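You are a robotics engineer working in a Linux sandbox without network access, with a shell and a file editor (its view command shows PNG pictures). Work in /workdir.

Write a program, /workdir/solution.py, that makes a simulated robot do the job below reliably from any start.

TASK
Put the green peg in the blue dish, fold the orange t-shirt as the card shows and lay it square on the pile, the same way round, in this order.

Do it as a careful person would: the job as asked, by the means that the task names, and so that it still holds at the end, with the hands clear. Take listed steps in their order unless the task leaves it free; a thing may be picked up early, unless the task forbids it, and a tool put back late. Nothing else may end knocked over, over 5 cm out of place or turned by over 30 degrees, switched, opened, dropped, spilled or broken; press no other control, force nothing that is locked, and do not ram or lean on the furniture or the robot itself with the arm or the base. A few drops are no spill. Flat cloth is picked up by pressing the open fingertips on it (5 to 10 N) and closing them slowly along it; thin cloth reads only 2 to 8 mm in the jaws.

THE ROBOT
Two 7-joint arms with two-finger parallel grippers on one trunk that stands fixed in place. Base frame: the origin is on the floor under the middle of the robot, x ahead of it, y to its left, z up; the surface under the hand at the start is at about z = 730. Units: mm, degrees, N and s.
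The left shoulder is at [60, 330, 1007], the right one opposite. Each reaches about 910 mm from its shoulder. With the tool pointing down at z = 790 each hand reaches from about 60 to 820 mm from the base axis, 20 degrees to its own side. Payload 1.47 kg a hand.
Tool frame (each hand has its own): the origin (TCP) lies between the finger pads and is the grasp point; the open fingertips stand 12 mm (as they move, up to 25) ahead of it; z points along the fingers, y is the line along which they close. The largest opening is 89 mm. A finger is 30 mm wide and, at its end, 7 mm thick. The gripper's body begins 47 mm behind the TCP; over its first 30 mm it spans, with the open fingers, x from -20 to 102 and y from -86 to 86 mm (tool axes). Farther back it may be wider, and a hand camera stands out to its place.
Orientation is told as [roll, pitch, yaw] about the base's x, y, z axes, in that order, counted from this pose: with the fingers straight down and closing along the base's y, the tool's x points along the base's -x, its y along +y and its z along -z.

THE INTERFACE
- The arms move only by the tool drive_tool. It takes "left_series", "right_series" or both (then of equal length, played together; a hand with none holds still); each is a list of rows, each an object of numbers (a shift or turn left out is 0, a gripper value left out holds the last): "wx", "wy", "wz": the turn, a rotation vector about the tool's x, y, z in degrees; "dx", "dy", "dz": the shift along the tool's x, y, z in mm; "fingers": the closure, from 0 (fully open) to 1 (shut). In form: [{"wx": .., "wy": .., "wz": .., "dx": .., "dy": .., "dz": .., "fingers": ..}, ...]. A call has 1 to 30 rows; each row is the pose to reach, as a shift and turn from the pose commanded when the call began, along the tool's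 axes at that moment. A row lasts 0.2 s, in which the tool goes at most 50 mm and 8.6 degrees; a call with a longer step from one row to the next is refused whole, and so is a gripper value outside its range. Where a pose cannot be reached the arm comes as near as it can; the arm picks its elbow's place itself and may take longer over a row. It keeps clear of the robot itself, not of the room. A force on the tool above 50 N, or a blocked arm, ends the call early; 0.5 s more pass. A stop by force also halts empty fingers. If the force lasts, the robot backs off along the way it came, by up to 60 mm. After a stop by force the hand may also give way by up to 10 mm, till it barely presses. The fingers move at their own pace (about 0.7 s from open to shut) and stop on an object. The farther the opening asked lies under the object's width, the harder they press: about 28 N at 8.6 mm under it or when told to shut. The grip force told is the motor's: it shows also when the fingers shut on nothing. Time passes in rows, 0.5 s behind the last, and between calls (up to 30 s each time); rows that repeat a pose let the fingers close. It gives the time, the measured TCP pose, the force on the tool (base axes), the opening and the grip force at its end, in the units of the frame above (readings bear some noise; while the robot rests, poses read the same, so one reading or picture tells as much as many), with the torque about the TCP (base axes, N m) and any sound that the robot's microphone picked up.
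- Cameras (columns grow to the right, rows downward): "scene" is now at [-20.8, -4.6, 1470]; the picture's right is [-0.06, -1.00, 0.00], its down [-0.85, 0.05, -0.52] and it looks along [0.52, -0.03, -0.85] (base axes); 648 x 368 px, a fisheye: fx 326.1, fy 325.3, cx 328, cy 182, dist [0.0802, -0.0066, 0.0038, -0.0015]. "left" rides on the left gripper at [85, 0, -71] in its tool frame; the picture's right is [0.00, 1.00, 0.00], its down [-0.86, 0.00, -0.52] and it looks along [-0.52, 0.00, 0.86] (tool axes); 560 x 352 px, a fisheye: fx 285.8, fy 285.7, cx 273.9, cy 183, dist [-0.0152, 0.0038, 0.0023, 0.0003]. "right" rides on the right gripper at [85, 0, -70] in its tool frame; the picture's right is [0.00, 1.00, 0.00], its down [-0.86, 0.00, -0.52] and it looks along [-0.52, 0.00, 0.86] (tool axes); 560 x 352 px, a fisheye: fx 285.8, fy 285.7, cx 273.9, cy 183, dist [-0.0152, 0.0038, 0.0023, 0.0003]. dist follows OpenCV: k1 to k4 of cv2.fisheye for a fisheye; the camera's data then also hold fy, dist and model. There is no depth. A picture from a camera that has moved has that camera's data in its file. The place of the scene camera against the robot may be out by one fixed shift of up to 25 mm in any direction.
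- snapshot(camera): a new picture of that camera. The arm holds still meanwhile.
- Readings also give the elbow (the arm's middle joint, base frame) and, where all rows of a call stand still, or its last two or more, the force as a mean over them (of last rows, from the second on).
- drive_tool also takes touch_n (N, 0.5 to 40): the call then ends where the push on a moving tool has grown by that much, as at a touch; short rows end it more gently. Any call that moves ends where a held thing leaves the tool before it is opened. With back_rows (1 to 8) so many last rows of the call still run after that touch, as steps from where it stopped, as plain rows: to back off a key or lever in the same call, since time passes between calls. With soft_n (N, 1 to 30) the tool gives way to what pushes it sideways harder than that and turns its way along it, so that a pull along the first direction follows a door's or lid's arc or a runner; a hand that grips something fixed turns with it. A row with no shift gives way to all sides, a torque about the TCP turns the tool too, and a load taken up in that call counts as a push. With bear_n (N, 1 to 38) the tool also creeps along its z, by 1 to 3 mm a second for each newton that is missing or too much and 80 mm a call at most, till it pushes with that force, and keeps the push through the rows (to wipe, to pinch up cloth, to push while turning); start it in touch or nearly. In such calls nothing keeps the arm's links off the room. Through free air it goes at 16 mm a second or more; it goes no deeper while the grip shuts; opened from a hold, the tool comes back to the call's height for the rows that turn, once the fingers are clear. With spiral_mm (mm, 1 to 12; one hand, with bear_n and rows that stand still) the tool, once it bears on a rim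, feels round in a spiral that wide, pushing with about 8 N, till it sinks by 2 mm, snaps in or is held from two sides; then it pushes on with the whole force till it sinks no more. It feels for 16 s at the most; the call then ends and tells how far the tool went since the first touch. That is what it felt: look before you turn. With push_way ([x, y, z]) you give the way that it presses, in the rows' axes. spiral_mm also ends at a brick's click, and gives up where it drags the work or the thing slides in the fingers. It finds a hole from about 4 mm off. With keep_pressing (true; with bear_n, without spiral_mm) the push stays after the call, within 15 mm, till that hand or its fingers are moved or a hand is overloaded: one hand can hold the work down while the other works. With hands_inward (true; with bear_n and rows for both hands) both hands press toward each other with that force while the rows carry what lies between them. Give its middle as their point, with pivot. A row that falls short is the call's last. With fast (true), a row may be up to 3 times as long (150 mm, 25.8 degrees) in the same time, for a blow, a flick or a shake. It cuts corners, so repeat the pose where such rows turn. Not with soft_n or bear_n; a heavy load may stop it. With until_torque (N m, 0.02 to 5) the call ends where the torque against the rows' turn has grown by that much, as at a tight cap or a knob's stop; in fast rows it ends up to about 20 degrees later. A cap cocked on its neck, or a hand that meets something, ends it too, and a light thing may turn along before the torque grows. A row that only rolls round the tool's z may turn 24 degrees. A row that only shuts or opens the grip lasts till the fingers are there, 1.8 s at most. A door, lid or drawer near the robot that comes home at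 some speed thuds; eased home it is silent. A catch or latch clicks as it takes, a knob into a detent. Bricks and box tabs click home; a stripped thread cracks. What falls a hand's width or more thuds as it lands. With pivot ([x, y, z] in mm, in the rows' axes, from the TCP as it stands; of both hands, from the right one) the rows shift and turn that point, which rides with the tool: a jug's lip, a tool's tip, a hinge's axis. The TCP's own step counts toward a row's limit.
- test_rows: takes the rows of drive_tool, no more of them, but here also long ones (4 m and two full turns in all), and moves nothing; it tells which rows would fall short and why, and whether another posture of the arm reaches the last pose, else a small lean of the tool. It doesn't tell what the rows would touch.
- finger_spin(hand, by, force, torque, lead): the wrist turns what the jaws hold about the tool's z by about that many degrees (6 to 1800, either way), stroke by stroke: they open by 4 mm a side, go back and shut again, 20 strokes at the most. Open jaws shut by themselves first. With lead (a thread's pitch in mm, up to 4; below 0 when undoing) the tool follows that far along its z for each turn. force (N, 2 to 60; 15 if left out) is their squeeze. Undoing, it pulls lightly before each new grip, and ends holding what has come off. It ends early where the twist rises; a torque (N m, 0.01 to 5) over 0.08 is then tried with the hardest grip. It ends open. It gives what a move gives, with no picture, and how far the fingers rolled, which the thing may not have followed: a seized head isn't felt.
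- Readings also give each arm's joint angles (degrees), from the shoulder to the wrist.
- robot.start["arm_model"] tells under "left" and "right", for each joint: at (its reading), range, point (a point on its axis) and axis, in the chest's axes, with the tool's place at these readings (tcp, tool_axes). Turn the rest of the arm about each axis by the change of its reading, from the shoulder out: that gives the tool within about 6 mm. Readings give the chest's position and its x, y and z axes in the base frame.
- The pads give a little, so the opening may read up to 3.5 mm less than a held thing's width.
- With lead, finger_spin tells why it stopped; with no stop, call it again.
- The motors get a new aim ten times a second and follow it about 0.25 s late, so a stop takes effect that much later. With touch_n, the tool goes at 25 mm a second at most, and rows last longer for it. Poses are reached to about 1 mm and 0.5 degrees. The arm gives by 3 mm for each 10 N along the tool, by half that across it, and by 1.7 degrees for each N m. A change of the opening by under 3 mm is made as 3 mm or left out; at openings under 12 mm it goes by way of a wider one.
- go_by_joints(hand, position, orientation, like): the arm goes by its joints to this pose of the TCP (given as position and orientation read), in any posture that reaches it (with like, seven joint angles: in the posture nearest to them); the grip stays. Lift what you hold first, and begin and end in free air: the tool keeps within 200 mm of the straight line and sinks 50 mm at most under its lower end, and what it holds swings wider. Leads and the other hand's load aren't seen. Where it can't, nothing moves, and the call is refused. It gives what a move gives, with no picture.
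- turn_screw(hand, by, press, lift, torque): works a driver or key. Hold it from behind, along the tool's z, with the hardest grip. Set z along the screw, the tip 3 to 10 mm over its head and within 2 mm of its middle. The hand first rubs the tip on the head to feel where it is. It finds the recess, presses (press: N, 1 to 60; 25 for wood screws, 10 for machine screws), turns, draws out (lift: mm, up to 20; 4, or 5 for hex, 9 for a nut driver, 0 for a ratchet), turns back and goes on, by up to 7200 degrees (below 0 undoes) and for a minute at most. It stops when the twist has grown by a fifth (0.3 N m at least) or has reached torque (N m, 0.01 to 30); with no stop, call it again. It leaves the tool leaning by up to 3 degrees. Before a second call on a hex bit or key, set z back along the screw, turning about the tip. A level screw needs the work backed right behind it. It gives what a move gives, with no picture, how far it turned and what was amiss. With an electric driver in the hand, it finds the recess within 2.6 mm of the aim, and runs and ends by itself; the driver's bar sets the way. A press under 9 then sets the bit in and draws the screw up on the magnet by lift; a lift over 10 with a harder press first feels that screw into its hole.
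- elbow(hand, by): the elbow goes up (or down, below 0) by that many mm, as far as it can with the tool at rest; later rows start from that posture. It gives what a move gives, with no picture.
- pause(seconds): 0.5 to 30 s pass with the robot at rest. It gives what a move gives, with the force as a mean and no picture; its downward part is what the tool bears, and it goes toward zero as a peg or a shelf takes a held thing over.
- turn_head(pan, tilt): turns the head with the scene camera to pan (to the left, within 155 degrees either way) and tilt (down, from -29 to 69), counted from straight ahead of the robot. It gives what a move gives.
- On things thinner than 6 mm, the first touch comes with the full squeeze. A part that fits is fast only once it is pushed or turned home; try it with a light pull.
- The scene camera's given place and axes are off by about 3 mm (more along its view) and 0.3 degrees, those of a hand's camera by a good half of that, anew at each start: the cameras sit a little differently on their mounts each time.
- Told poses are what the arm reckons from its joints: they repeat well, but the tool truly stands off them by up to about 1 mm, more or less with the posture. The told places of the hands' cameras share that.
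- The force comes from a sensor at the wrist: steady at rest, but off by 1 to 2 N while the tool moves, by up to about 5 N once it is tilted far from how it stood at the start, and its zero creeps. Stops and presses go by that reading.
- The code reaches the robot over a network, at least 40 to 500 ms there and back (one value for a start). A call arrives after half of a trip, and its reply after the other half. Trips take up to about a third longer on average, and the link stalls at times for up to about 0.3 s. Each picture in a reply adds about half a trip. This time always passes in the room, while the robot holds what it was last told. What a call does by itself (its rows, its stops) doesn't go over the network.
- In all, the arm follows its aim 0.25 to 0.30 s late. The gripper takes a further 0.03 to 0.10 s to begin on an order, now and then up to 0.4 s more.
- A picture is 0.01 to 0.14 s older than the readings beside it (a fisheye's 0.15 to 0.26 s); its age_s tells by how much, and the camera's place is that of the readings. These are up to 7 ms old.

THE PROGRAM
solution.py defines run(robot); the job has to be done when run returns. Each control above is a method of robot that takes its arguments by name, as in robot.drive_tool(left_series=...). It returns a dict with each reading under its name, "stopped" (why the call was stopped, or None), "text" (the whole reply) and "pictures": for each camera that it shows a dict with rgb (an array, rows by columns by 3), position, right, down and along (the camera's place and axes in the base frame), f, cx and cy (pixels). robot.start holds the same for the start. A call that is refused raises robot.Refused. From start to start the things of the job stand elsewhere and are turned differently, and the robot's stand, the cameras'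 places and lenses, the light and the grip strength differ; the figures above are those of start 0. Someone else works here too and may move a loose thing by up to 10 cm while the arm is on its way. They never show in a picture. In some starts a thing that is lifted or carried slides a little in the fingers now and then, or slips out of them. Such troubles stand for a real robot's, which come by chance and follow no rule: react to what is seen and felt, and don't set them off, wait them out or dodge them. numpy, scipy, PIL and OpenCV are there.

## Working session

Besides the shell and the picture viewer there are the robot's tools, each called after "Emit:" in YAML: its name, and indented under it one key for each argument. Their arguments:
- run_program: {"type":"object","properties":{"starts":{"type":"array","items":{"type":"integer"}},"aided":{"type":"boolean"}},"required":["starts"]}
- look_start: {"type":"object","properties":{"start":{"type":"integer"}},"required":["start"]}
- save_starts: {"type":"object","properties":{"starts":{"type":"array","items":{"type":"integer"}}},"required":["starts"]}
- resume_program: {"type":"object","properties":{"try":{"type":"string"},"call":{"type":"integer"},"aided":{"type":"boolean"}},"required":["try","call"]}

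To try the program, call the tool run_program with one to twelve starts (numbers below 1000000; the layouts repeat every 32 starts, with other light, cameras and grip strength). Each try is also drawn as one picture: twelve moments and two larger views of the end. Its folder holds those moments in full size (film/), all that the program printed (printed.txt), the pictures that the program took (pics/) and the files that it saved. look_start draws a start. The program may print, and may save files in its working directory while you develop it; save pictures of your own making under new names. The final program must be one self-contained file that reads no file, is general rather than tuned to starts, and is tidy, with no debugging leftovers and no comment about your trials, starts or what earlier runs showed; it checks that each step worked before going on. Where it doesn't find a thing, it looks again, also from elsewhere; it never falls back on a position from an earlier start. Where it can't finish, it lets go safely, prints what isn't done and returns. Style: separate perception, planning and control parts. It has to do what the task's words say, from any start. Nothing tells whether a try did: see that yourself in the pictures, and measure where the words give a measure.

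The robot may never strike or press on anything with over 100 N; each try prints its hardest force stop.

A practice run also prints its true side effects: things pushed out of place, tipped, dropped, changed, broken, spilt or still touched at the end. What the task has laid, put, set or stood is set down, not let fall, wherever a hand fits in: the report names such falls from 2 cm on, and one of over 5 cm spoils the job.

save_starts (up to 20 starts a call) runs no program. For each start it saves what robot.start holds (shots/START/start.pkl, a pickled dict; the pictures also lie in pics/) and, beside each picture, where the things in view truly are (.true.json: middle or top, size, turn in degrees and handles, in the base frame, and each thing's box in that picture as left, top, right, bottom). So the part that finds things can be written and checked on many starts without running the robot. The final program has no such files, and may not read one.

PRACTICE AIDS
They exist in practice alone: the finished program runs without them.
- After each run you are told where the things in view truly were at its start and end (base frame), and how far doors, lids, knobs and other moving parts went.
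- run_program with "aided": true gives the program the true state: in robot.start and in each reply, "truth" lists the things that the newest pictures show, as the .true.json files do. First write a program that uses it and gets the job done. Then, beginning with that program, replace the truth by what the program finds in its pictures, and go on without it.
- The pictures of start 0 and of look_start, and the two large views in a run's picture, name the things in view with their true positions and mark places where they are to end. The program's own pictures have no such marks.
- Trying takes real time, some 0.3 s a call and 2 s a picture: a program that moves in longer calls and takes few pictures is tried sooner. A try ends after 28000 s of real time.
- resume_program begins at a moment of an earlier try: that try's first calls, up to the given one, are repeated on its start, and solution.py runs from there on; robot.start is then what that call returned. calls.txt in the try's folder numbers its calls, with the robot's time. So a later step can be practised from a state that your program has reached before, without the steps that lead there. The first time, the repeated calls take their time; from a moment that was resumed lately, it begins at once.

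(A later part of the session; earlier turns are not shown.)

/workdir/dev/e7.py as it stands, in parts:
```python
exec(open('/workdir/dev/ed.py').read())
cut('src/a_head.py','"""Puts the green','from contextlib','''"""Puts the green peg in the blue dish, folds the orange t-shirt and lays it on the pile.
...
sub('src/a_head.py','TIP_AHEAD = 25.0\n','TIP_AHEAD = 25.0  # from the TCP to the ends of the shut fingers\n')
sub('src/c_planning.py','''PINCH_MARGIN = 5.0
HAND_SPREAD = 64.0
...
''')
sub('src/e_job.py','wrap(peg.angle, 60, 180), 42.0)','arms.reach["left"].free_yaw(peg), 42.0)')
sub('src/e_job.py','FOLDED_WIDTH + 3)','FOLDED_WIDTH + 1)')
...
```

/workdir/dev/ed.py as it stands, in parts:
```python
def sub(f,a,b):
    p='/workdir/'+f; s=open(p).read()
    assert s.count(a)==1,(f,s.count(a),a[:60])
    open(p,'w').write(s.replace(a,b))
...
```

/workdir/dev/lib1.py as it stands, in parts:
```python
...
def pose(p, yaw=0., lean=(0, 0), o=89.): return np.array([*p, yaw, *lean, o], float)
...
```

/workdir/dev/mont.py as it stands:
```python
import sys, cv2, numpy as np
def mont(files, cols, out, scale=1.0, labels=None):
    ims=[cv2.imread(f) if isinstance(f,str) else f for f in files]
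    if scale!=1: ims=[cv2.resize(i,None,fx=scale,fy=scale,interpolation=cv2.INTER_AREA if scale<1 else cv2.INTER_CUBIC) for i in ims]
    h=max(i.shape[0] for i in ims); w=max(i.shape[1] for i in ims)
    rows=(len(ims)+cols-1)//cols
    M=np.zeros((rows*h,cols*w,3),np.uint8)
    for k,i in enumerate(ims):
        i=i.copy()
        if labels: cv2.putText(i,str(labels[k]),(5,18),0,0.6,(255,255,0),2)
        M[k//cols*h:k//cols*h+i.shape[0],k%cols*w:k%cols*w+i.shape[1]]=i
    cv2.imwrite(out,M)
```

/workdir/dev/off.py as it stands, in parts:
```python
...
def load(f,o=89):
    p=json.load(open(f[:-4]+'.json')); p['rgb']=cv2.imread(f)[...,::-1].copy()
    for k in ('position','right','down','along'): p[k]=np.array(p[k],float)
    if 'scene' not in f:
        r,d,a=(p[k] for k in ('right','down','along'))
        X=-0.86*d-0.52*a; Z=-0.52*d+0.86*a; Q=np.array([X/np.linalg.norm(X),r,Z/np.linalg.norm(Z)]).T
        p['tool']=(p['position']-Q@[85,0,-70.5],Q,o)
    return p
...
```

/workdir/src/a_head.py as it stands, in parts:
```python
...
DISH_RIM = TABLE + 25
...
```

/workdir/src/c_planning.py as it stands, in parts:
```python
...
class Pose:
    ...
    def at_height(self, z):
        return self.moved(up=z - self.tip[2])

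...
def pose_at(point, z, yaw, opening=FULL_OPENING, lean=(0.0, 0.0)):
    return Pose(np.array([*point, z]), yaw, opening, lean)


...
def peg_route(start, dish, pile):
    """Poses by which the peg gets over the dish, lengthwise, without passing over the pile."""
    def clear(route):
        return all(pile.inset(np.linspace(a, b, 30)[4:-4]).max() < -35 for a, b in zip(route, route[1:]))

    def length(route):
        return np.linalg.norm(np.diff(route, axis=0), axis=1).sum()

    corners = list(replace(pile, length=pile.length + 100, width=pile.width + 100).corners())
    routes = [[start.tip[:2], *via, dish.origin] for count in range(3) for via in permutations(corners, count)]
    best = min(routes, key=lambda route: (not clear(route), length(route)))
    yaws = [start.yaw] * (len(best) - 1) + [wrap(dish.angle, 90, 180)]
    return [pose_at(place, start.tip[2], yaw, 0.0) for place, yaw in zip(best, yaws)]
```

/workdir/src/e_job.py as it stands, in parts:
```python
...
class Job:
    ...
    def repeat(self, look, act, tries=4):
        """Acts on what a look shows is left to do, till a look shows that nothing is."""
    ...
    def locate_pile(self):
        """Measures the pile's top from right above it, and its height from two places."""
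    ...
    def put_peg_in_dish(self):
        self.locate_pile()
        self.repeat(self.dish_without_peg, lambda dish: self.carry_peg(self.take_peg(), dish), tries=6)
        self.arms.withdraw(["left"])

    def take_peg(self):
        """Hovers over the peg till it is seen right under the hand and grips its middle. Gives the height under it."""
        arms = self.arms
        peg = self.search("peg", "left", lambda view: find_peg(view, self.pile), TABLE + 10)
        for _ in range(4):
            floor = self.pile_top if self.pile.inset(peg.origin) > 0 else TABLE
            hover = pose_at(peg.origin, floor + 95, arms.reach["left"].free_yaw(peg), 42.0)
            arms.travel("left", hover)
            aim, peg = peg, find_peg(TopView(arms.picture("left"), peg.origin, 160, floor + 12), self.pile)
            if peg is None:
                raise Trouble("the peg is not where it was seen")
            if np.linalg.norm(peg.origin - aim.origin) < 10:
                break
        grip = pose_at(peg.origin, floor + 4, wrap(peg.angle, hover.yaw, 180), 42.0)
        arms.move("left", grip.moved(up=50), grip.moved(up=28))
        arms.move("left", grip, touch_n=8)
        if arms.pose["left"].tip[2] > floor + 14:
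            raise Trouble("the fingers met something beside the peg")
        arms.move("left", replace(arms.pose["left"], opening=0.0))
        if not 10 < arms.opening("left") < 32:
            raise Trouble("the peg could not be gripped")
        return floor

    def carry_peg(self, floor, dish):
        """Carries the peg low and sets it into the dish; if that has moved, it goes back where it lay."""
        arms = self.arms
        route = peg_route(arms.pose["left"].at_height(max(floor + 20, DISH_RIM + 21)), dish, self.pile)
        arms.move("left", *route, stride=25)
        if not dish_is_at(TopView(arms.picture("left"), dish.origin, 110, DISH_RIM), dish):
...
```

View /workdir/dev/m1.png

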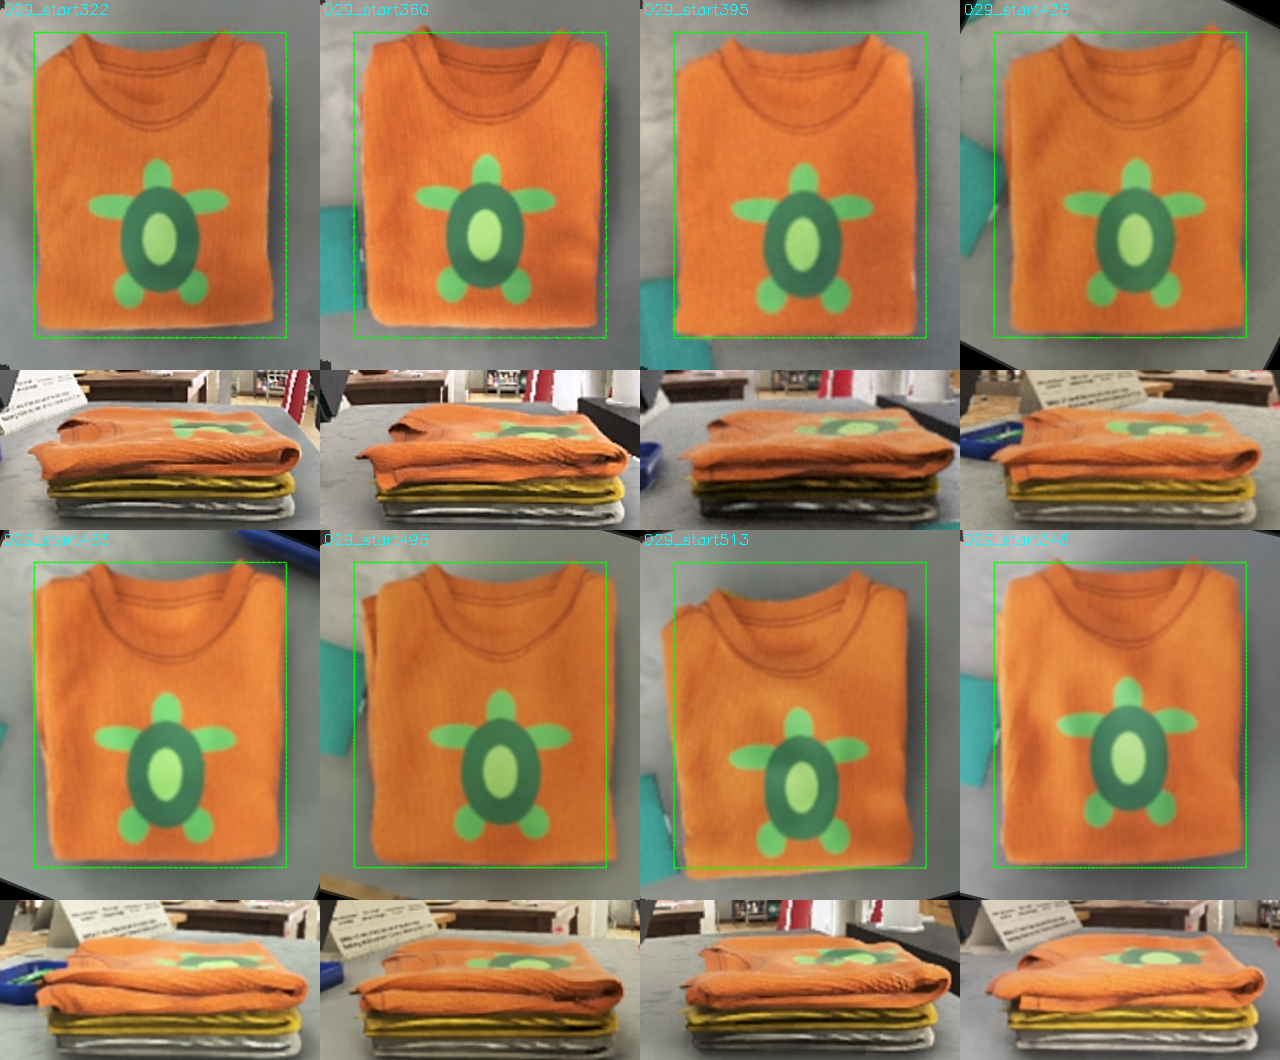

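```bash
cd /workdir && ls runs/029_start548/pics/*.png | xargs -n1 basename | head -18 | tr '\n' ' '; ls runs/029_start548/film; python3 - <<'E'
import cv2,glob,numpy as np
fs=sorted(glob.glob('/workdir/runs/029_start548/pics/*left.png'))
ims=[]
for f in [fs[8],fs[13]]+[sorted(glob.glob('/workdir/runs/029_start496/pics/*left.png'))[8],fs[7]]:
    im=cv2.resize(cv2.imread(f)[100:352,130:430],None,fx=2.2,fy=2.2,interpolation=cv2.INTER_CUBIC); cv2.putText(im,f[14:],(3,16),0,.6,(255,255,0),1); ims.append(im)
cv2.imwrite('/workdir/dev/m1.png',np.vstack([np.hstack(ims[:2]),np.hstack(ims[2:])]))
E
grep -h "^[0-9]* carry_peg\|^[0-9]* set_down/carry_peg.*stopped" runs/029*/log.txt | cut -c1-120
```

```text
000_left.png 000_right.png 000_scene.png 006_left.png 011_left.png 016_left.png 021_left.png 025_left.png 032_left.png 037_left.png 045_left.png 056_left.png 062_left.png 069_left.png 074_left.png 081_left.png 091_left.png 097_right.png 00_0s.png
01_22s.png
02_54s.png
03_76s.png
04_102s.png
05_131s.png
06_185s.png
07_214s.png
08_259s.png
09_310s.png
10_388s.png
11_449s.png
34 carry_peg/put_peg_in_dish t=49.4 w=89 | L [726.4,226.1,775.8] ln[0,0] F[0,0,0] o19.6 g28 J[5,52,6,68,-5,61,-79]
38 set_down/carry_peg t=54.8 w=100 | L [726.6,225.9,739.4] ln[0,0] F[0,0,0] o19.6 g28 J[5,55,6,68,-5,57,-78] stopped in 
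34 carry_peg/put_peg_in_dish t=48.1 w=79 | L [729.9,224.7,776.1] ln[0,0] F[0,0,0] o20.1 g28 J[3,52,9,67,-8,61,-77]
38 set_down/carry_peg t=53.5 w=89 | L [730.1,224.7,739.1] ln[0,0] F[0,0,0] o20.1 g28 J[3,56,9,67,-9,58,-77] stopped in r
34 carry_peg/put_peg_in_dish t=55.9 w=91 | L [678.4,175.7,776.9] ln[0,0] F[0,0,0] o20.0 g24 J[36,48,-31,82,27,58,-91]
38 set_down/carry_peg t=62.2 w=103 | L [677.5,176.6,738.9] ln[0,0] F[0,0,0] o20.0 g24 J[35,51,-29,83,28,54,-92] stopped 
34 carry_peg/put_peg_in_dish t=46.5 w=79 | L [726.1,173.5,776.5] ln[0,0] F[0,0,0] o20.0 g28 J[20,55,-11,63,10,63,-82]
38 set_down/carry_peg t=52.2 w=91 | L [726.0,173.4,739.0] ln[0,0] F[0,0,0] o20.0 g28 J[20,58,-11,64,10,59,-82] stopped i
34 carry_peg/put_peg_in_dish t=52.6 w=90 | L [728.1,224.2,776.3] ln[0,0] F[-1,0,0] o19.6 g28 J[16,53,-12,67,11,61,-86]
38 set_down/carry_peg t=58.7 w=102 | L [728.2,224.0,738.8] ln[0,0] F[0,0,1] o19.6 g27 J[16,56,-11,68,11,58,-86] stopped 
34 carry_peg/put_peg_in_dish t=45.5 w=80 | L [677.0,70.9,776.1] ln[0,0] F[0,0,0] o19.2 g24 J[32,51,-14,70,12,60,-73]
38 set_down/carry_peg t=50.7 w=91 | L [677.3,71.0,739.3] ln[0,0] F[0,0,1] o19.2 g25 J[32,54,-14,70,14,57,-74] stopped in
34 carry_peg/put_peg_in_dish t=47.0 w=79 | L [725.6,226.3,776.4] ln[0,0] F[0,0,0] o20.0 g28 J[26,55,-29,68,26,63,-94]
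38 set_down/carry_peg t=52.7 w=91 | L [725.6,226.8,738.1] ln[0,0] F[0,0,0] o20.0 g28 J[26,58,-29,68,29,60,-95] stopped i
34 carry_peg/put_peg_in_dish t=46.8 w=82 | L [677.1,126.2,776.4] ln[0,0] F[-1,0,2] o20.0 g22 J[30,47,-16,78,14,57,-80]
37 carry_peg/put_peg_in_dish t=52.2 w=93 | L [317.6,23.7,776.0] ln[0,0] F[0,0,0] o19.6 g22 J[47,4,3,143,0,32,-117]
39 set_down/carry_peg t=56.3 w=101 | L [317.5,23.3,737.2] ln[0,0] F[0,0,0] o19.6 g22 J[46,11,3,144,-1,25,-116] stopped i
63 carry_peg/put_peg_in_dish t=90.1 w=153 | L [722.8,148.5,776.1] ln[0,0] F[0,0,0] o20.0 g22 J[26,56,-18,61,17,65,-68]
67 set_down/carry_peg t=95.7 w=164 | L [722.8,149.0,739.4] ln[0,0] F[0,0,1] o20.0 g22 J[25,60,-17,62,17,61,-68] stopped xargs: basename: terminated by signal 13
```

View /workdir/dev/m1.png

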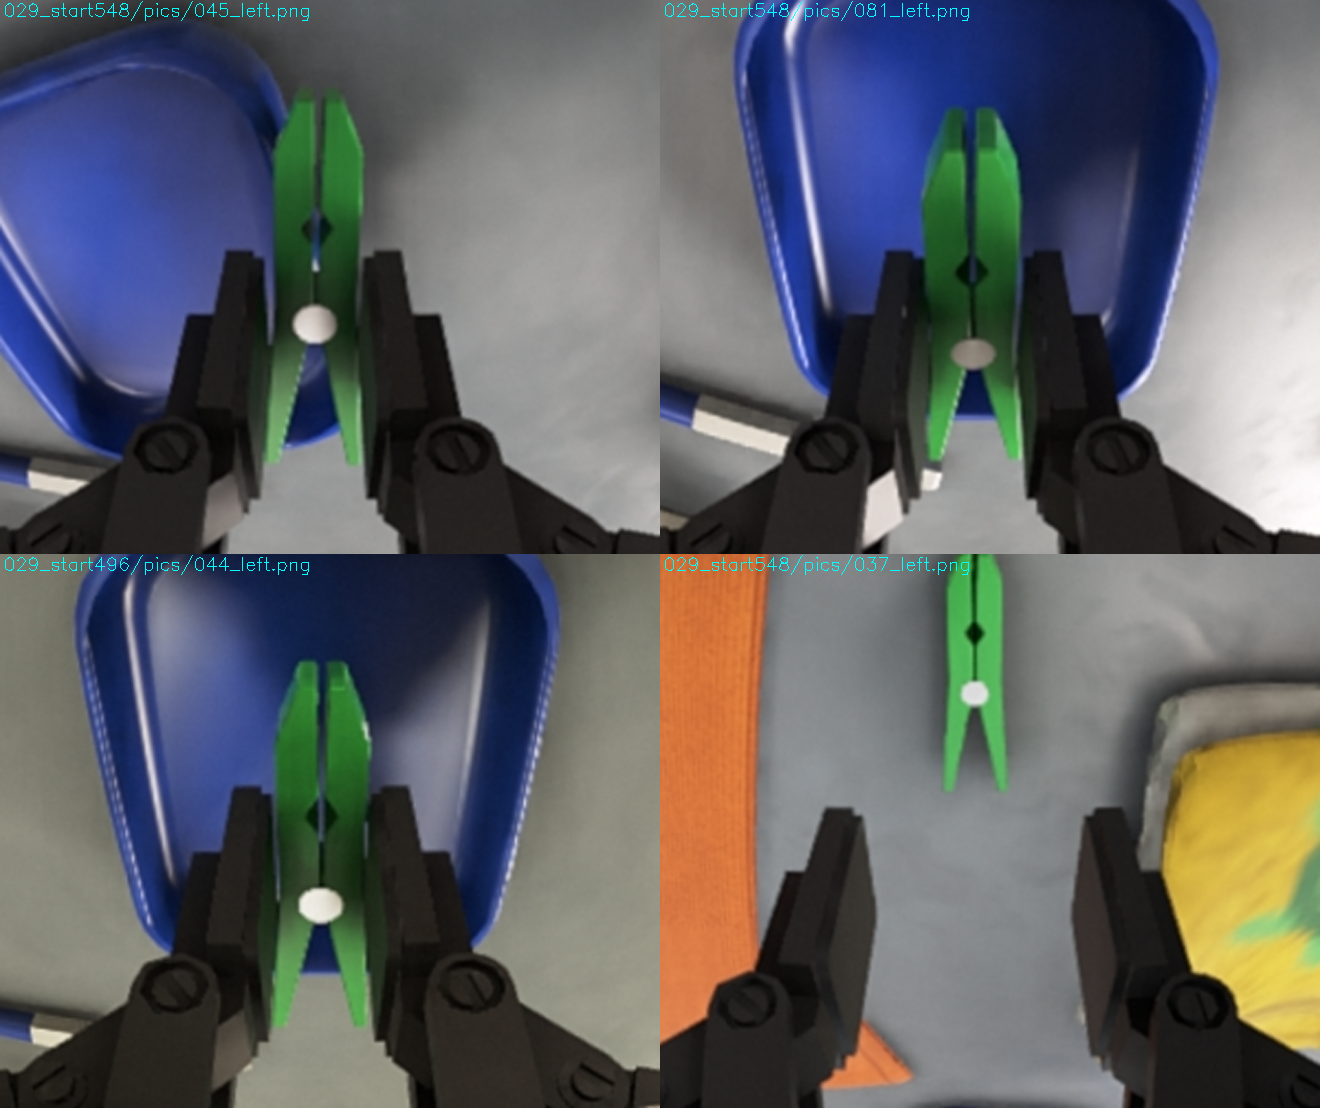

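```bash
cd /workdir && cat dev/off.py | head -30; python3 - <<'E'
import cv2,glob,json,numpy as np
ims=[]
for f in sorted(glob.glob('/workdir/runs/0[12]*/pics/*left.png')):
    j=json.load(open(f[:-4]+'.json')); p=j['position']
    if 865<p[2]<880 and p[0]>600:
        im=cv2.imread(f)[115:330,235:315].copy(); cv2.putText(im,f[14:17]+'_'+f.split('/')[3][9:],(1,10),0,.35,(255,255,0),1); ims.append(im)
print(len(ims))
n=18
while len(ims)%n: ims.append(ims[0]*0)
cv2.imwrite('/workdir/dev/m1.png',np.vstack([np.hstack(ims[i:i+n]) for i in range(0,len(ims),n)]))
E
```

```text
import sys,glob,json; sys.path.insert(0,'/workdir/dev')
from mont import mont
exec(''.join(open(f).read() for f in sorted(glob.glob('/workdir/src/[a-c]_*.py'))))
def load(f,o=89):
    p=json.load(open(f[:-4]+'.json')); p['rgb']=cv2.imread(f)[...,::-1].copy()
    for k in ('position','right','down','along'): p[k]=np.array(p[k],float)
    if 'scene' not in f:
        r,d,a=(p[k] for k in ('right','down','along'))
        X=-0.86*d-0.52*a; Z=-0.52*d+0.86*a; Q=np.array([X/np.linalg.norm(X),r,Z/np.linalg.norm(Z)]).T
        p['tool']=(p['position']-Q@[85,0,-70.5],Q,o)
    return p
def files(run,cam): return sorted(glob.glob(f'/workdir/runs/{run}/pics/*{cam}.png'))
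def draw(view,mask=None,box=None):
    im=np.uint8(view.rgb[...,::-1]).copy(); im[~view.seen]//=3
    if mask is not None: im[mask&~ndimage.binary_erosion(mask)]=(255,0,0)
    if box is not None: im[np.abs(box.inset(view.xy))<.6*view.cell]=(0,255,0)
    return im[::-1,::-1].copy()
52
```

View /workdir/dev/m1.png

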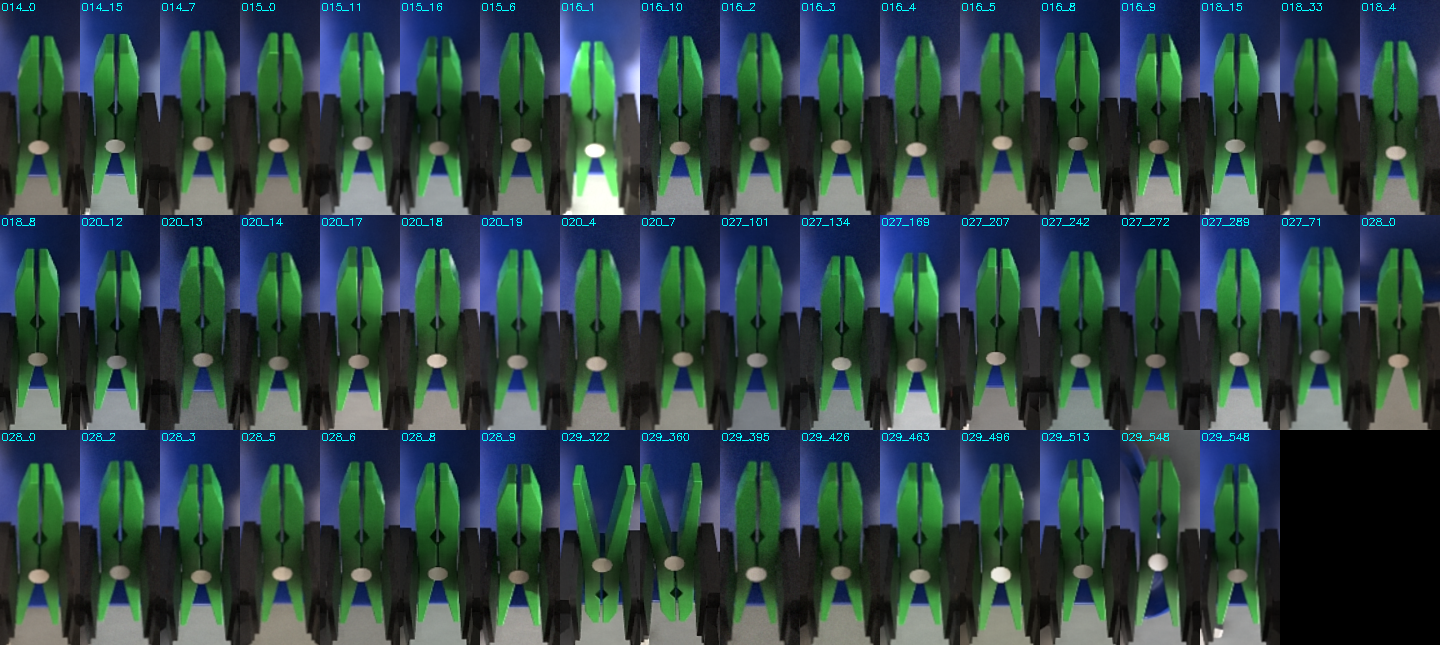

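```bash
cd /workdir && cat > dev/e8.py <<'E'
exec(open('/workdir/dev/ed.py').read())
sub('src/c_planning.py','''    """Poses by which the peg gets over the dish, lengthwise, without passing over the pile."""
''','''    """Poses by which the peg gets low over the dish, lengthwise, without passing over the pile.

    On the way it is high enough to clear the rim even if it tips in the fingers.
    """
''')
sub('src/c_planning.py','''    return [pose_at(place, start.tip[2], yaw, 0.0) for place, yaw in zip(best, yaws)]
''','''    poses = [pose_at(place, max(start.tip[2] + 16, DISH_RIM + 48), yaw, 0.0) for place, yaw in zip(best, yaws)]
    return [*poses, poses[-1].at_height(DISH_RIM + 21)]
''')
sub('src/e_job.py','''        self.locate_pile()
        self.repeat(self.dish_without_peg, lambda dish: self.carry_peg(self.take_peg(), dish), tries=6)
''','''        def fetch(dish):
            self.take_peg()
            self.carry_peg(dish)

        self.locate_pile()
        self.repeat(self.dish_without_peg, fetch, tries=6)
''')
sub('src/e_job.py',' and grips its middle. Gives the height under it."""',' and grips its middle."""')
sub('src/e_job.py','''        return floor

    def carry_peg(self, floor, dish):
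        """Carries the peg low and sets it into the dish; if that has moved, it goes back where it lay."""
        arms = self.arms
        route = peg_route(arms.pose["left"].at_height(max(floor + 20, DISH_RIM + 21)), dish, self.pile)
''','''
    def carry_peg(self, dish):
        """Sets the peg into the dish; if that has been moved, the peg goes back where it lay."""
        arms = self.arms
        route = peg_route(arms.pose["left"], dish, self.pile)
''')
E
python3 dev/e8.py && python3 dev/build.py dev/x1.py
```

```text
1127 lines
```

Emit:
run_program:
  starts: [548,576,611,645,678,711,745,780,813,846,882,915]

```text
start 548: the program ran to its end; ended at 422 s after 231 calls; force stops 0; side effects: none; picture: runs/030_start548/film.png
truly, at the start (base frame, mm): green peg middle [317.0, 24.0, 738.0], turned 13.0 degrees; kid dish top [677.0, 125.0, 735.0], turned -90.0 degrees; orange t-shirt middle [486.0, -215.0, 732.0], its own corners (two of the hem, then the upper outer ends) [[254.0, -382.0, 732.0], [255.0, -49.0, 732.0], [601.0, 37.0, 733.0], [601.0, -468.0, 733.0]], the middle of its top edge [689.0, -215.0, 732.0], 100% lying open; folded t-shirt middle [401.0, 199.0, 761.0], turned -76.0 degrees; folded t-shirt middle [403.0, 197.0, 740.0], turned -78.0 degrees; folding card middle [803.0, -304.0, 845.0], turned -89.0 degrees; teal mailer right inner wall middle [356.0, 327.0, 731.0], turned to -0.0 degrees (shut 90.0, open 0.0); teal mailer right wall top middle [356.0, 359.0, 731.0], turned to -0.0 degrees (shut 90.0, open 0.0); blue dish middle [677.0, 125.0, 744.0], turned -90.0 degrees; teal mailer right back ear middle [436.0, 402.0, 731.0], turned to 0.0 degrees (shut 90.0, open 0.0); teal mailer right outer wall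 middle [356.0, 392.0, 731.0], turned to -0.0 degrees (shut 90.0, open 0.0); teal mailer right lid wing middle [517.0, 411.0, 731.0], turned to 0.0 degrees (shut 90.0, open 0.0); teal mailer right front ear middle [277.0, 403.0, 731.0], turned to -0.0 degrees (shut 90.0, open 0.0)
truly, at the end (base frame, mm): green peg middle [677.0, 125.0, 743.0], turned 90.0 degrees; kid dish top [677.0, 125.0, 735.0], turned -90.0 degrees; orange t-shirt middle [392.0, 200.0, 782.0], its own corners (two of the hem, then the upper outer ends) [[478.0, 273.0, 779.0], [513.0, 169.0, 777.0], [422.0, 256.0, 785.0], [441.0, 165.0, 781.0]], the middle of its top edge [495.0, 242.0, 774.0], 27% lying open; teal mailer middle [356.0, 505.0, 731.0], turned -90.0 degrees; teal mailer right outer wall middle [356.0, 392.0, 731.0], turned to -0.0 degrees (shut 90.0, open 0.0); teal mailer front wall middle [275.0, 505.0, 731.0], turned to 0.0 degrees (shut 90.0, open 0.0); teal mailer right front ear middle [277.0, 403.0, 731.0], turned to -0.0 degrees (shut 90.0, open 0.0); teal mailer right wall top middle [356.0, 359.0, 731.0], turned to -0.0 degrees (shut 90.0, open 0.0); teal mailer back wall middle [437.0, 505.0, 731.0], turned to -0.0 degrees (shut 90.0, open 0.0); teal mailer right back ear middle [436.0, 402.0, 731.0], turned to 0.0 degrees (shut 90.0, open 0.0); teal mailer right inner wall middle [356.0, 327.0, 731.0], turned to -0.0 degrees (shut 90.0, open 0.0); teal mailer left outer wall middle [356.0, 618.0, 731.0], turned to -0.0 degrees (shut 90.0, open 0.0); teal mailer left back ear middle [436.0, 607.0, 731.0], turned to 0.0 degrees (shut 90.0, open 0.0); teal mailer right lid wing middle [517.0, 411.0, 731.0], turned to 0.0 degrees (shut 90.0, open 0.0); teal mailer lid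 middle [517.0, 505.0, 731.0], turned to -0.0 degrees (shut 90.0, open 0.0); teal mailer left inner wall middle [356.0, 683.0, 731.0], turned to -0.0 degrees (shut 90.0, open 0.0)
truly, parts that move: teal mailer right inner wall turns from 90 (shut) to 0 (open) degrees: -0 at the start, -0 to -0 on the way, -0 at the end; teal mailer right wall top turns from 90 (shut) to 0 (open) degrees: -0 at the start, -0 to -0 on the way, -0 at the end; teal mailer right back ear turns from 90 (shut) to 0 (open) degrees: 0 at the start, 0 to 0 on the way, 0 at the end; teal mailer right outer wall turns from 90 (shut) to 0 (open) degrees: -0 at the start, -0 to -0 on the way, -0 at the end; teal mailer right lid wing turns from 90 (shut) to 0 (open) degrees: 0 at the start, 0 to 0 on the way, 0 at the end; teal mailer right front ear turns from 90 (shut) to 0 (open) degrees: -0 at the start, -0 to -0 on the way, -0 at the end; teal mailer back wall turns from 90 (shut) to 0 (open) degrees: -0 at the start, -0 to -0 on the way, -0 at the end; teal mailer front wall turns from 90 (shut) to 0 (open) degrees: 0 at the start, 0 to 0 on the way, 0 at the end
Done: the peg is in the dish and the folded shirt lies on the pile.

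start 576: the program ran to its end; ended at 404 s after 222 calls; force stops 0; side effects: none; picture: runs/030_start576/film.png
truly, at the start (base frame, mm): green peg middle [325.0, -17.0, 738.0], turned 17.0 degrees; kid dish top [727.0, 125.0, 735.0], turned -90.0 degrees; orange t-shirt middle [536.0, -215.0, 732.0], its own corners (two of the hem, then the upper outer ends) [[304.0, -382.0, 732.0], [305.0, -49.0, 732.0], [651.0, 37.0, 733.0], [651.0, -468.0, 733.0]], the middle of its top edge [739.0, -215.0, 732.0], 100% lying open; folded t-shirt middle [465.0, 165.0, 761.0], turned -95.0 degrees; folded t-shirt middle [463.0, 153.0, 740.0], turned -97.0 degrees; blue dish middle [727.0, 125.0, 744.0], turned -90.0 degrees; teal mailer right inner wall middle [406.0, 327.0, 731.0], turned to -0.0 degrees (shut 90.0, open 0.0); teal mailer right wall top middle [406.0, 359.0, 731.0], turned to -0.0 degrees (shut 90.0, open 0.0); folding card middle [862.0, -300.0, 845.0], turned -91.0 degrees; teal mailer right back ear middle [486.0, 402.0, 731.0], turned to 0.0 degrees (shut 90.0, open 0.0); teal mailer right outer wall middle [406.0, 392.0, 731.0], turned to -0.0 degrees (shut 90.0, open 0.0); teal mailer right lid wing middle [567.0, 411.0, 731.0], turned to 0.0 degrees (shut 90.0, open 0.0); felt pen middle [811.0, 271.0, 737.0], turned 86.0 degrees; teal mailer right front ear middle [327.0, 403.0, 731.0], turned to -0.0 degrees (shut 90.0, open 0.0)
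truly, at the end (base frame, mm): green peg middle [728.0, 132.0, 743.0], turned 90.0 degrees; kid dish top [727.0, 125.0, 735.0], turned -90.0 degrees; orange t-shirt middle [459.0, 160.0, 782.0], its own corners (two of the hem, then the upper outer ends) [[569.0, 214.0, 779.0], [562.0, 105.0, 780.0], [497.0, 208.0, 787.0], [484.0, 107.0, 784.0]], the middle of its top edge [568.0, 142.0, 776.0], 28% lying open; teal mailer right back ear middle [486.0, 402.0, 731.0], turned to 0.0 degrees (shut 90.0, open 0.0); teal mailer back wall middle [487.0, 505.0, 731.0], turned to -0.0 degrees (shut 90.0, open 0.0); teal mailer right outer wall middle [406.0, 392.0, 731.0], turned to -0.0 degrees (shut 90.0, open 0.0); teal mailer right lid wing middle [567.0, 411.0, 731.0], turned to 0.0 degrees (shut 90.0, open 0.0); teal mailer right wall top middle [406.0, 359.0, 731.0], turned to -0.0 degrees (shut 90.0, open 0.0); teal mailer middle [406.0, 505.0, 731.0], turned -90.0 degrees; teal mailer lid middle [567.0, 505.0, 731.0], turned to -0.0 degrees (shut 90.0, open 0.0); teal mailer right inner wall middle [406.0, 327.0, 731.0], turned to -0.0 degrees (shut 90.0, open 0.0); teal mailer right front ear middle [327.0, 403.0, 731.0], turned to -0.0 degrees (shut 90.0, open 0.0); teal mailer front wall middle [325.0, 505.0, 731.0], turned to 0.0 degrees (shut 90.0, open 0.0); teal mailer tuck flap middle [642.0, 505.0, 731.0], turned to -0.0 degrees (shut 90.0, open 0.0); teal mailer left back ear middle [486.0, 607.0, 731.0], turned to 0.0 degrees (shut 90.0, open 0.0); teal mailer left lid wing middle [567.0, 598.0, 731.0], turned to 0.0 degrees (shut 90.0, open 0.0)
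truly, parts that move: teal mailer right inner wall turns from 90 (shut) to 0 (open) degrees: -0 at the start, -0 to -0 on the way, -0 at the end; teal mailer right wall top turns from 90 (shut) to 0 (open) degrees: -0 at the start, -0 to -0 on the way, -0 at the end; teal mailer right back ear turns from 90 (shut) to 0 (open) degrees: 0 at the start, 0 to 0 on the way, 0 at the end; teal mailer right outer wall turns from 90 (shut) to 0 (open) degrees: -0 at the start, -0 to -0 on the way, -0 at the end; teal mailer right lid wing turns from 90 (shut) to 0 (open) degrees: 0 at the start, 0 to 0 on the way, 0 at the end; teal mailer right front ear turns from 90 (shut) to 0 (open) degrees: -0 at the start, -0 to -0 on the way, -0 at the end; teal mailer back wall turns from 90 (shut) to 0 (open) degrees: -0 at the start, -0 to -0 on the way, -0 at the end; teal mailer lid turns from 90 (shut) to 0 (open) degrees: -0 at the start, -0 to -0 on the way, -0 at the end
Done: the peg is in the dish and the folded shirt lies on the pile.

start 611: the program ran to its end; ended at 442 s after 225 calls; force stops 0; side effects: none; picture: runs/030_start611/film.png
truly, at the start (base frame, mm): green peg middle [322.0, 33.0, 738.0], turned 22.0 degrees; kid dish top [677.0, 175.0, 735.0], turned -90.0 degrees; orange t-shirt middle [486.0, -165.0, 732.0], its own corners (two of the hem, then the upper outer ends) [[254.0, -332.0, 732.0], [255.0, 1.0, 732.0], [601.0, 87.0, 733.0], [601.0, -418.0, 733.0]], the middle of its top edge [689.0, -165.0, 732.0], 100% lying open; folded t-shirt middle [429.0, 224.0, 761.0], turned -72.0 degrees; folded t-shirt middle [431.0, 220.0, 740.0], turned -75.0 degrees; blue dish middle [677.0, 175.0, 744.0], turned -90.0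 degrees; teal mailer right inner wall middle [356.0, 377.0, 731.0], turned to -0.0 degrees (shut 90.0, open 0.0); teal mailer right wall top middle [356.0, 409.0, 731.0], turned to -0.0 degrees (shut 90.0, open 0.0); teal mailer right back ear middle [436.0, 452.0, 731.0], turned to 0.0 degrees (shut 90.0, open 0.0); teal mailer right outer wall middle [356.0, 442.0, 731.0], turned to -0.0 degrees (shut 90.0, open 0.0); teal mailer right lid wing middle [517.0, 461.0, 731.0], turned to 0.0 degrees (shut 90.0, open 0.0); felt pen middle [761.0, 321.0, 737.0], turned 86.0 degrees; teal mailer right front ear middle [277.0, 453.0, 731.0], turned to -0.0 degrees (shut 90.0, open 0.0)
truly, at the end (base frame, mm): green peg middle [676.0, 174.0, 743.0], turned 90.0 degrees; kid dish top [677.0, 175.0, 735.0], turned -90.0 degrees; orange t-shirt middle [418.0, 219.0, 783.0], its own corners (two of the hem, then the upper outer ends) [[505.0, 305.0, 780.0], [525.0, 231.0, 785.0], [422.0, 288.0, 786.0], [451.0, 169.0, 781.0]], the middle of its top edge [529.0, 247.0, 781.0], 27% lying open; teal mailer right outer wall middle [356.0, 442.0, 731.0], turned to -0.0 degrees (shut 90.0, open 0.0); teal mailer right front ear middle [277.0, 453.0, 731.0], turned to -0.0 degrees (shut 90.0, open 0.0); teal mailer right wall top middle [356.0, 409.0, 731.0], turned to -0.0 degrees (shut 90.0, open 0.0); teal mailer middle [356.0, 555.0, 731.0], turned -90.0 degrees; teal mailer right inner wall middle [356.0, 377.0, 731.0], turned to -0.0 degrees (shut 90.0, open 0.0); teal mailer right back ear middle [436.0, 452.0, 731.0], turned to 0.0 degrees (shut 90.0, open 0.0); teal mailer front wall middle [275.0, 555.0, 731.0], turned to 0.0 degrees (shut 90.0, open 0.0); teal mailer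 back wall middle [437.0, 555.0, 731.0], turned to -0.0 degrees (shut 90.0, open 0.0); teal mailer right lid wing middle [517.0, 461.0, 731.0], turned to 0.0 degrees (shut 90.0, open 0.0); teal mailer left outer wall middle [356.0, 668.0, 731.0], turned to -0.0 degrees (shut 90.0, open 0.0); teal mailer lid middle [517.0, 555.0, 731.0], turned to -0.0 degrees (shut 90.0, open 0.0); teal mailer left lid wing middle [517.0, 648.0, 731.0], turned to 0.0 degrees (shut 90.0, open 0.0); folded t-shirt middle [429.0, 224.0, 761.0], turned -72.0 degrees
truly, parts that move: teal mailer right inner wall turns from 90 (shut) to 0 (open) degrees: -0 at the start, -0 to -0 on the way, -0 at the end; teal mailer right wall top turns from 90 (shut) to 0 (open) degrees: -0 at the start, -0 to -0 on the way, -0 at the end; teal mailer right back ear turns from 90 (shut) to 0 (open) degrees: 0 at the start, 0 to 0 on the way, 0 at the end; teal mailer right outer wall turns from 90 (shut) to 0 (open) degrees: -0 at the start, -0 to -0 on the way, -0 at the end; teal mailer right lid wing turns from 90 (shut) to 0 (open) degrees: 0 at the start, 0 to 0 on the way, 0 at the end; teal mailer right front ear turns from 90 (shut) to 0 (open) degrees: -0 at the start, -0 to -0 on the way, -0 at the end; teal mailer back wall turns from 90 (shut) to 0 (open) degrees: -0 at the start, -0 to -0 on the way, -0 at the end; teal mailer lid turns from 90 (shut) to 0 (open) degrees: -0 at the start, -0 to -0 on the way, -0 at the end
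Done: the peg is in the dish and the folded shirt lies on the pile.

start 645: the program ran to its end; ended at 456 s after 225 calls; force stops 0; side effects: none; picture: runs/030_start645/film.png
truly, at the start (base frame, mm): green peg middle [327.0, 39.0, 738.0], turned -6.0 degrees; kid dish top [677.0, 175.0, 735.0], turned -90.0 degrees; orange t-shirt middle [486.0, -165.0, 732.0], its own corners (two of the hem, then the upper outer ends) [[254.0, -332.0, 732.0], [255.0, 1.0, 732.0], [601.0, 87.0, 733.0], [601.0, -418.0, 733.0]], the middle of its top edge [689.0, -165.0, 732.0], 100% lying open; folded t-shirt middle [422.0, 241.0, 761.0], turned -90.0 degrees; folded t-shirt middle [421.0, 232.0, 740.0], turned -92.0 degrees; teal mailer right inner wall middle [356.0, 377.0, 731.0], turned to -0.0 degrees (shut 90.0, open 0.0); teal mailer right wall top middle [356.0, 409.0, 731.0], turned to -0.0 degrees (shut 90.0, open 0.0); blue dish middle [677.0, 175.0, 744.0], turned -90.0 degrees; teal mailer right outer wall middle [356.0, 442.0, 731.0], turned to -0.0 degrees (shut 90.0, open 0.0); teal mailer right back ear middle [436.0, 452.0, 731.0], turned to 0.0 degrees (shut 90.0, open 0.0); teal mailer right lid wing middle [517.0, 461.0, 731.0], turned to 0.0 degrees (shut 90.0, open 0.0); teal mailer right front ear middle [277.0, 453.0, 731.0], turned to -0.0 degrees (shut 90.0, open 0.0)
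truly, at the end (base frame, mm): green peg middle [678.0, 175.0, 743.0], turned 89.0 degrees; kid dish top [677.0, 175.0, 735.0], turned -90.0 degrees; orange t-shirt middle [413.0, 237.0, 783.0], its own corners (two of the hem, then the upper outer ends) [[515.0, 287.0, 780.0], [522.0, 196.0, 778.0], [448.0, 293.0, 785.0], [441.0, 194.0, 783.0]], the middle of its top edge [527.0, 227.0, 775.0], 27% lying open; teal mailer right back ear middle [436.0, 452.0, 731.0], turned to 0.0 degrees (shut 90.0, open 0.0); teal mailer back wall middle [437.0, 555.0, 731.0], turned to -0.0 degrees (shut 90.0, open 0.0); teal mailer middle [356.0, 555.0, 731.0], turned -90.0 degrees; teal mailer right outer wall middle [356.0, 442.0, 731.0], turned to -0.0 degrees (shut 90.0, open 0.0); teal mailer right lid wing middle [517.0, 461.0, 731.0], turned to 0.0 degrees (shut 90.0, open 0.0); teal mailer right wall top middle [356.0, 409.0, 731.0], turned to -0.0 degrees (shut 90.0, open 0.0); teal mailer lid middle [517.0, 555.0, 731.0], turned to -0.0 degrees (shut 90.0, open 0.0); teal mailer right inner wall middle [356.0, 377.0, 731.0], turned to -0.0 degrees (shut 90.0, open 0.0); teal mailer right front ear middle [277.0, 453.0, 731.0], turned to -0.0 degrees (shut 90.0, open 0.0); teal mailer front wall middle [275.0, 555.0, 731.0], turned to 0.0 degrees (shut 90.0, open 0.0); teal mailer left back ear middle [436.0, 657.0, 731.0], turned to 0.0 degrees (shut 90.0, open 0.0); teal mailer left lid wing middle [517.0, 648.0, 731.0], turned to 0.0 degrees (shut 90.0, open 0.0); teal mailer tuck flap middle [592.0, 555.0, 731.0], turned to -0.0 degrees (shut 90.0, open 0.0)
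truly, parts that move: teal mailer right inner wall turns from 90 (shut) to 0 (open) degrees: -0 at the start, -0 to -0 on the way, -0 at the end; teal mailer right wall top turns from 90 (shut) to 0 (open) degrees: -0 at the start, -0 to -0 on the way, -0 at the end; teal mailer right outer wall turns from 90 (shut) to 0 (open) degrees: -0 at the start, -0 to -0 on the way, -0 at the end; teal mailer right back ear turns from 90 (shut) to 0 (open) degrees: 0 at the start, 0 to 0 on the way, 0 at the end; teal mailer right lid wing turns from 90 (shut) to 0 (open) degrees: 0 at the start, 0 to 0 on the way, 0 at the end; teal mailer right front ear turns from 90 (shut) to 0 (open) degrees: -0 at the start, -0 to -0 on the way, -0 at the end; teal mailer back wall turns from 90 (shut) to 0 (open) degrees: -0 at the start, -0 to -0 on the way, -0 at the end; teal mailer lid turns from 90 (shut) to 0 (open) degrees: -0 at the start, -0 to -0 on the way, -0 at the end
Done: the peg is in the dish and the folded shirt lies on the pile.

start 678: the program ran to its end; ended at 429 s after 234 calls; force stops 0; side effects: none; picture: runs/030_start678/film.png
truly, at the start (base frame, mm): green peg middle [444.0, 135.0, 738.0], turned 8.0 degrees; kid dish top [677.0, 225.0, 735.0], turned -90.0 degrees; orange t-shirt middle [486.0, -115.0, 732.0], its own corners (two of the hem, then the upper outer ends) [[254.0, -282.0, 732.0], [255.0, 51.0, 732.0], [601.0, 137.0, 733.0], [601.0, -368.0, 733.0]], the middle of its top edge [689.0, -115.0, 732.0], 100% lying open; folded t-shirt middle [383.0, 289.0, 761.0], turned -89.0 degrees; folded t-shirt middle [382.0, 280.0, 740.0], turned -92.0 degrees; blue dish middle [677.0, 225.0, 744.0], turned -90.0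 degrees; teal mailer right inner wall middle [356.0, 427.0, 731.0], turned to -0.0 degrees (shut 90.0, open 0.0); teal mailer right wall top middle [356.0, 459.0, 731.0], turned to -0.0 degrees (shut 90.0, open 0.0); teal mailer right back ear middle [436.0, 502.0, 731.0], turned to 0.0 degrees (shut 90.0, open 0.0); teal mailer right lid wing middle [517.0, 511.0, 731.0], turned to 0.0 degrees (shut 90.0, open 0.0); teal mailer right outer wall middle [356.0, 492.0, 731.0], turned to -0.0 degrees (shut 90.0, open 0.0); felt pen middle [761.0, 371.0, 737.0], turned 86.0 degrees; teal mailer right front ear middle [277.0, 503.0, 731.0], turned to -0.0 degrees (shut 90.0, open 0.0); folding card middle [805.0, -216.0, 845.0], turned -89.0 degrees; felt pen cap middle [817.0, 367.0, 737.0], turned 86.0 degrees; teal mailer lid middle [517.0, 605.0, 731.0], turned to -0.0 degrees (shut 90.0, open 0.0)
truly, at the end (base frame, mm): green peg middle [677.0, 224.0, 743.0], turned 91.0 degrees; kid dish top [677.0, 225.0, 735.0], turned -90.0 degrees; orange t-shirt middle [365.0, 288.0, 783.0], its own corners (two of the hem, then the upper outer ends) [[472.0, 337.0, 779.0], [477.0, 253.0, 779.0], [392.0, 349.0, 785.0], [389.0, 241.0, 782.0]], the middle of its top edge [475.0, 294.0, 779.0], 27% lying open; teal mailer middle [356.0, 605.0, 731.0], turned -90.0 degrees; teal mailer right outer wall middle [356.0, 492.0, 731.0], turned to -0.0 degrees (shut 90.0, open 0.0); teal mailer right back ear middle [436.0, 502.0, 731.0], turned to 0.0 degrees (shut 90.0, open 0.0); teal mailer back wall middle [437.0, 605.0, 731.0], turned to -0.0 degrees (shut 90.0, open 0.0); teal mailer right wall top middle [356.0, 459.0, 731.0], turned to -0.0 degrees (shut 90.0, open 0.0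); teal mailer right front ear middle [277.0, 503.0, 731.0], turned to -0.0 degrees (shut 90.0, open 0.0); teal mailer front wall middle [275.0, 605.0, 731.0], turned to 0.0 degrees (shut 90.0, open 0.0); teal mailer right inner wall middle [356.0, 427.0, 731.0], turned to -0.0 degrees (shut 90.0, open 0.0); teal mailer right lid wing middle [517.0, 511.0, 731.0], turned to 0.0 degrees (shut 90.0, open 0.0); teal mailer lid middle [517.0, 605.0, 731.0], turned to -0.0 degrees (shut 90.0, open 0.0); teal mailer left outer wall middle [356.0, 718.0, 731.0], turned to -0.0 degrees (shut 90.0, open 0.0); teal mailer left back ear middle [436.0, 707.0, 731.0], turned to 0.0 degrees (shut 90.0, open 0.0); teal mailer left lid wing middle [517.0, 698.0, 731.0], turned to 0.0 degrees (shut 90.0, open 0.0)
truly, parts that move: teal mailer right inner wall turns from 90 (shut) to 0 (open) degrees: -0 at the start, -0 to -0 on the way, -0 at the end; teal mailer right wall top turns from 90 (shut) to 0 (open) degrees: -0 at the start, -0 to -0 on the way, -0 at the end; teal mailer right back ear turns from 90 (shut) to 0 (open) degrees: 0 at the start, 0 to 0 on the way, 0 at the end; teal mailer right lid wing turns from 90 (shut) to 0 (open) degrees: 0 at the start, 0 to 0 on the way, 0 at the end; teal mailer right outer wall turns from 90 (shut) to 0 (open) degrees: -0 at the start, -0 to -0 on the way, -0 at the end; teal mailer right front ear turns from 90 (shut) to 0 (open) degrees: -0 at the start, -0 to -0 on the way, -0 at the end; teal mailer lid turns from 90 (shut) to 0 (open) degrees: -0 at the start, -0 to -0 on the way, -0 at the end; teal mailer back wall turns from 90 (shut) to 0 (open) degrees: -0 at the start, -0 to -0 on the way, -0 at the end
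Done: the peg is in the dish and the folded shirt lies on the pile.

start 711: the program ran to its end; ended at 392 s after 222 calls; force stops 0; side effects: none; picture: runs/030_start711/film.png
truly, at the start (base frame, mm): green peg middle [403.0, -17.0, 738.0], turned 1.0 degrees; kid dish top [677.0, 75.0, 735.0], turned -90.0 degrees; orange t-shirt middle [486.0, -265.0, 732.0], its own corners (two of the hem, then the upper outer ends) [[255.0, -432.0, 732.0], [255.0, -99.0, 732.0], [601.0, -13.0, 733.0], [601.0, -517.0, 733.0]], the middle of its top edge [689.0, -265.0, 732.0], 100% lying open; folded t-shirt middle [412.0, 143.0, 761.0], turned -101.0 degrees; blue dish middle [677.0, 75.0, 744.0], turned -90.0 degrees; folded t-shirt middle [409.0, 131.0, 740.0], turned -103.0 degrees; felt pen middle [761.0, 221.0, 737.0], turned 86.0 degrees; teal mailer right lid wing middle [517.0, 362.0, 731.0], turned to 0.0 degrees (shut 90.0, open 0.0); folding card middle [808.0, -358.0, 845.0], turned -89.0 degrees; teal mailer right inner wall middle [356.0, 277.0, 731.0], turned to -0.0 degrees (shut 90.0, open 0.0); teal mailer right back ear middle [436.0, 353.0, 731.0], turned to 0.0 degrees (shut 90.0, open 0.0); teal mailer right wall top middle [356.0, 309.0, 731.0], turned to -0.0 degrees (shut 90.0, open 0.0); felt pen cap middle [817.0, 217.0, 737.0], turned 86.0 degrees; teal mailer right outer wall middle [356.0, 342.0, 731.0], turned to -0.0 degrees (shut 90.0, open 0.0); teal mailer tuck flap middle [592.0, 455.0, 731.0], turned to -0.0 degrees (shut 90.0, open 0.0); teal mailer lid middle [516.0, 455.0, 731.0], turned to -0.0 degrees (shut 90.0, open 0.0)
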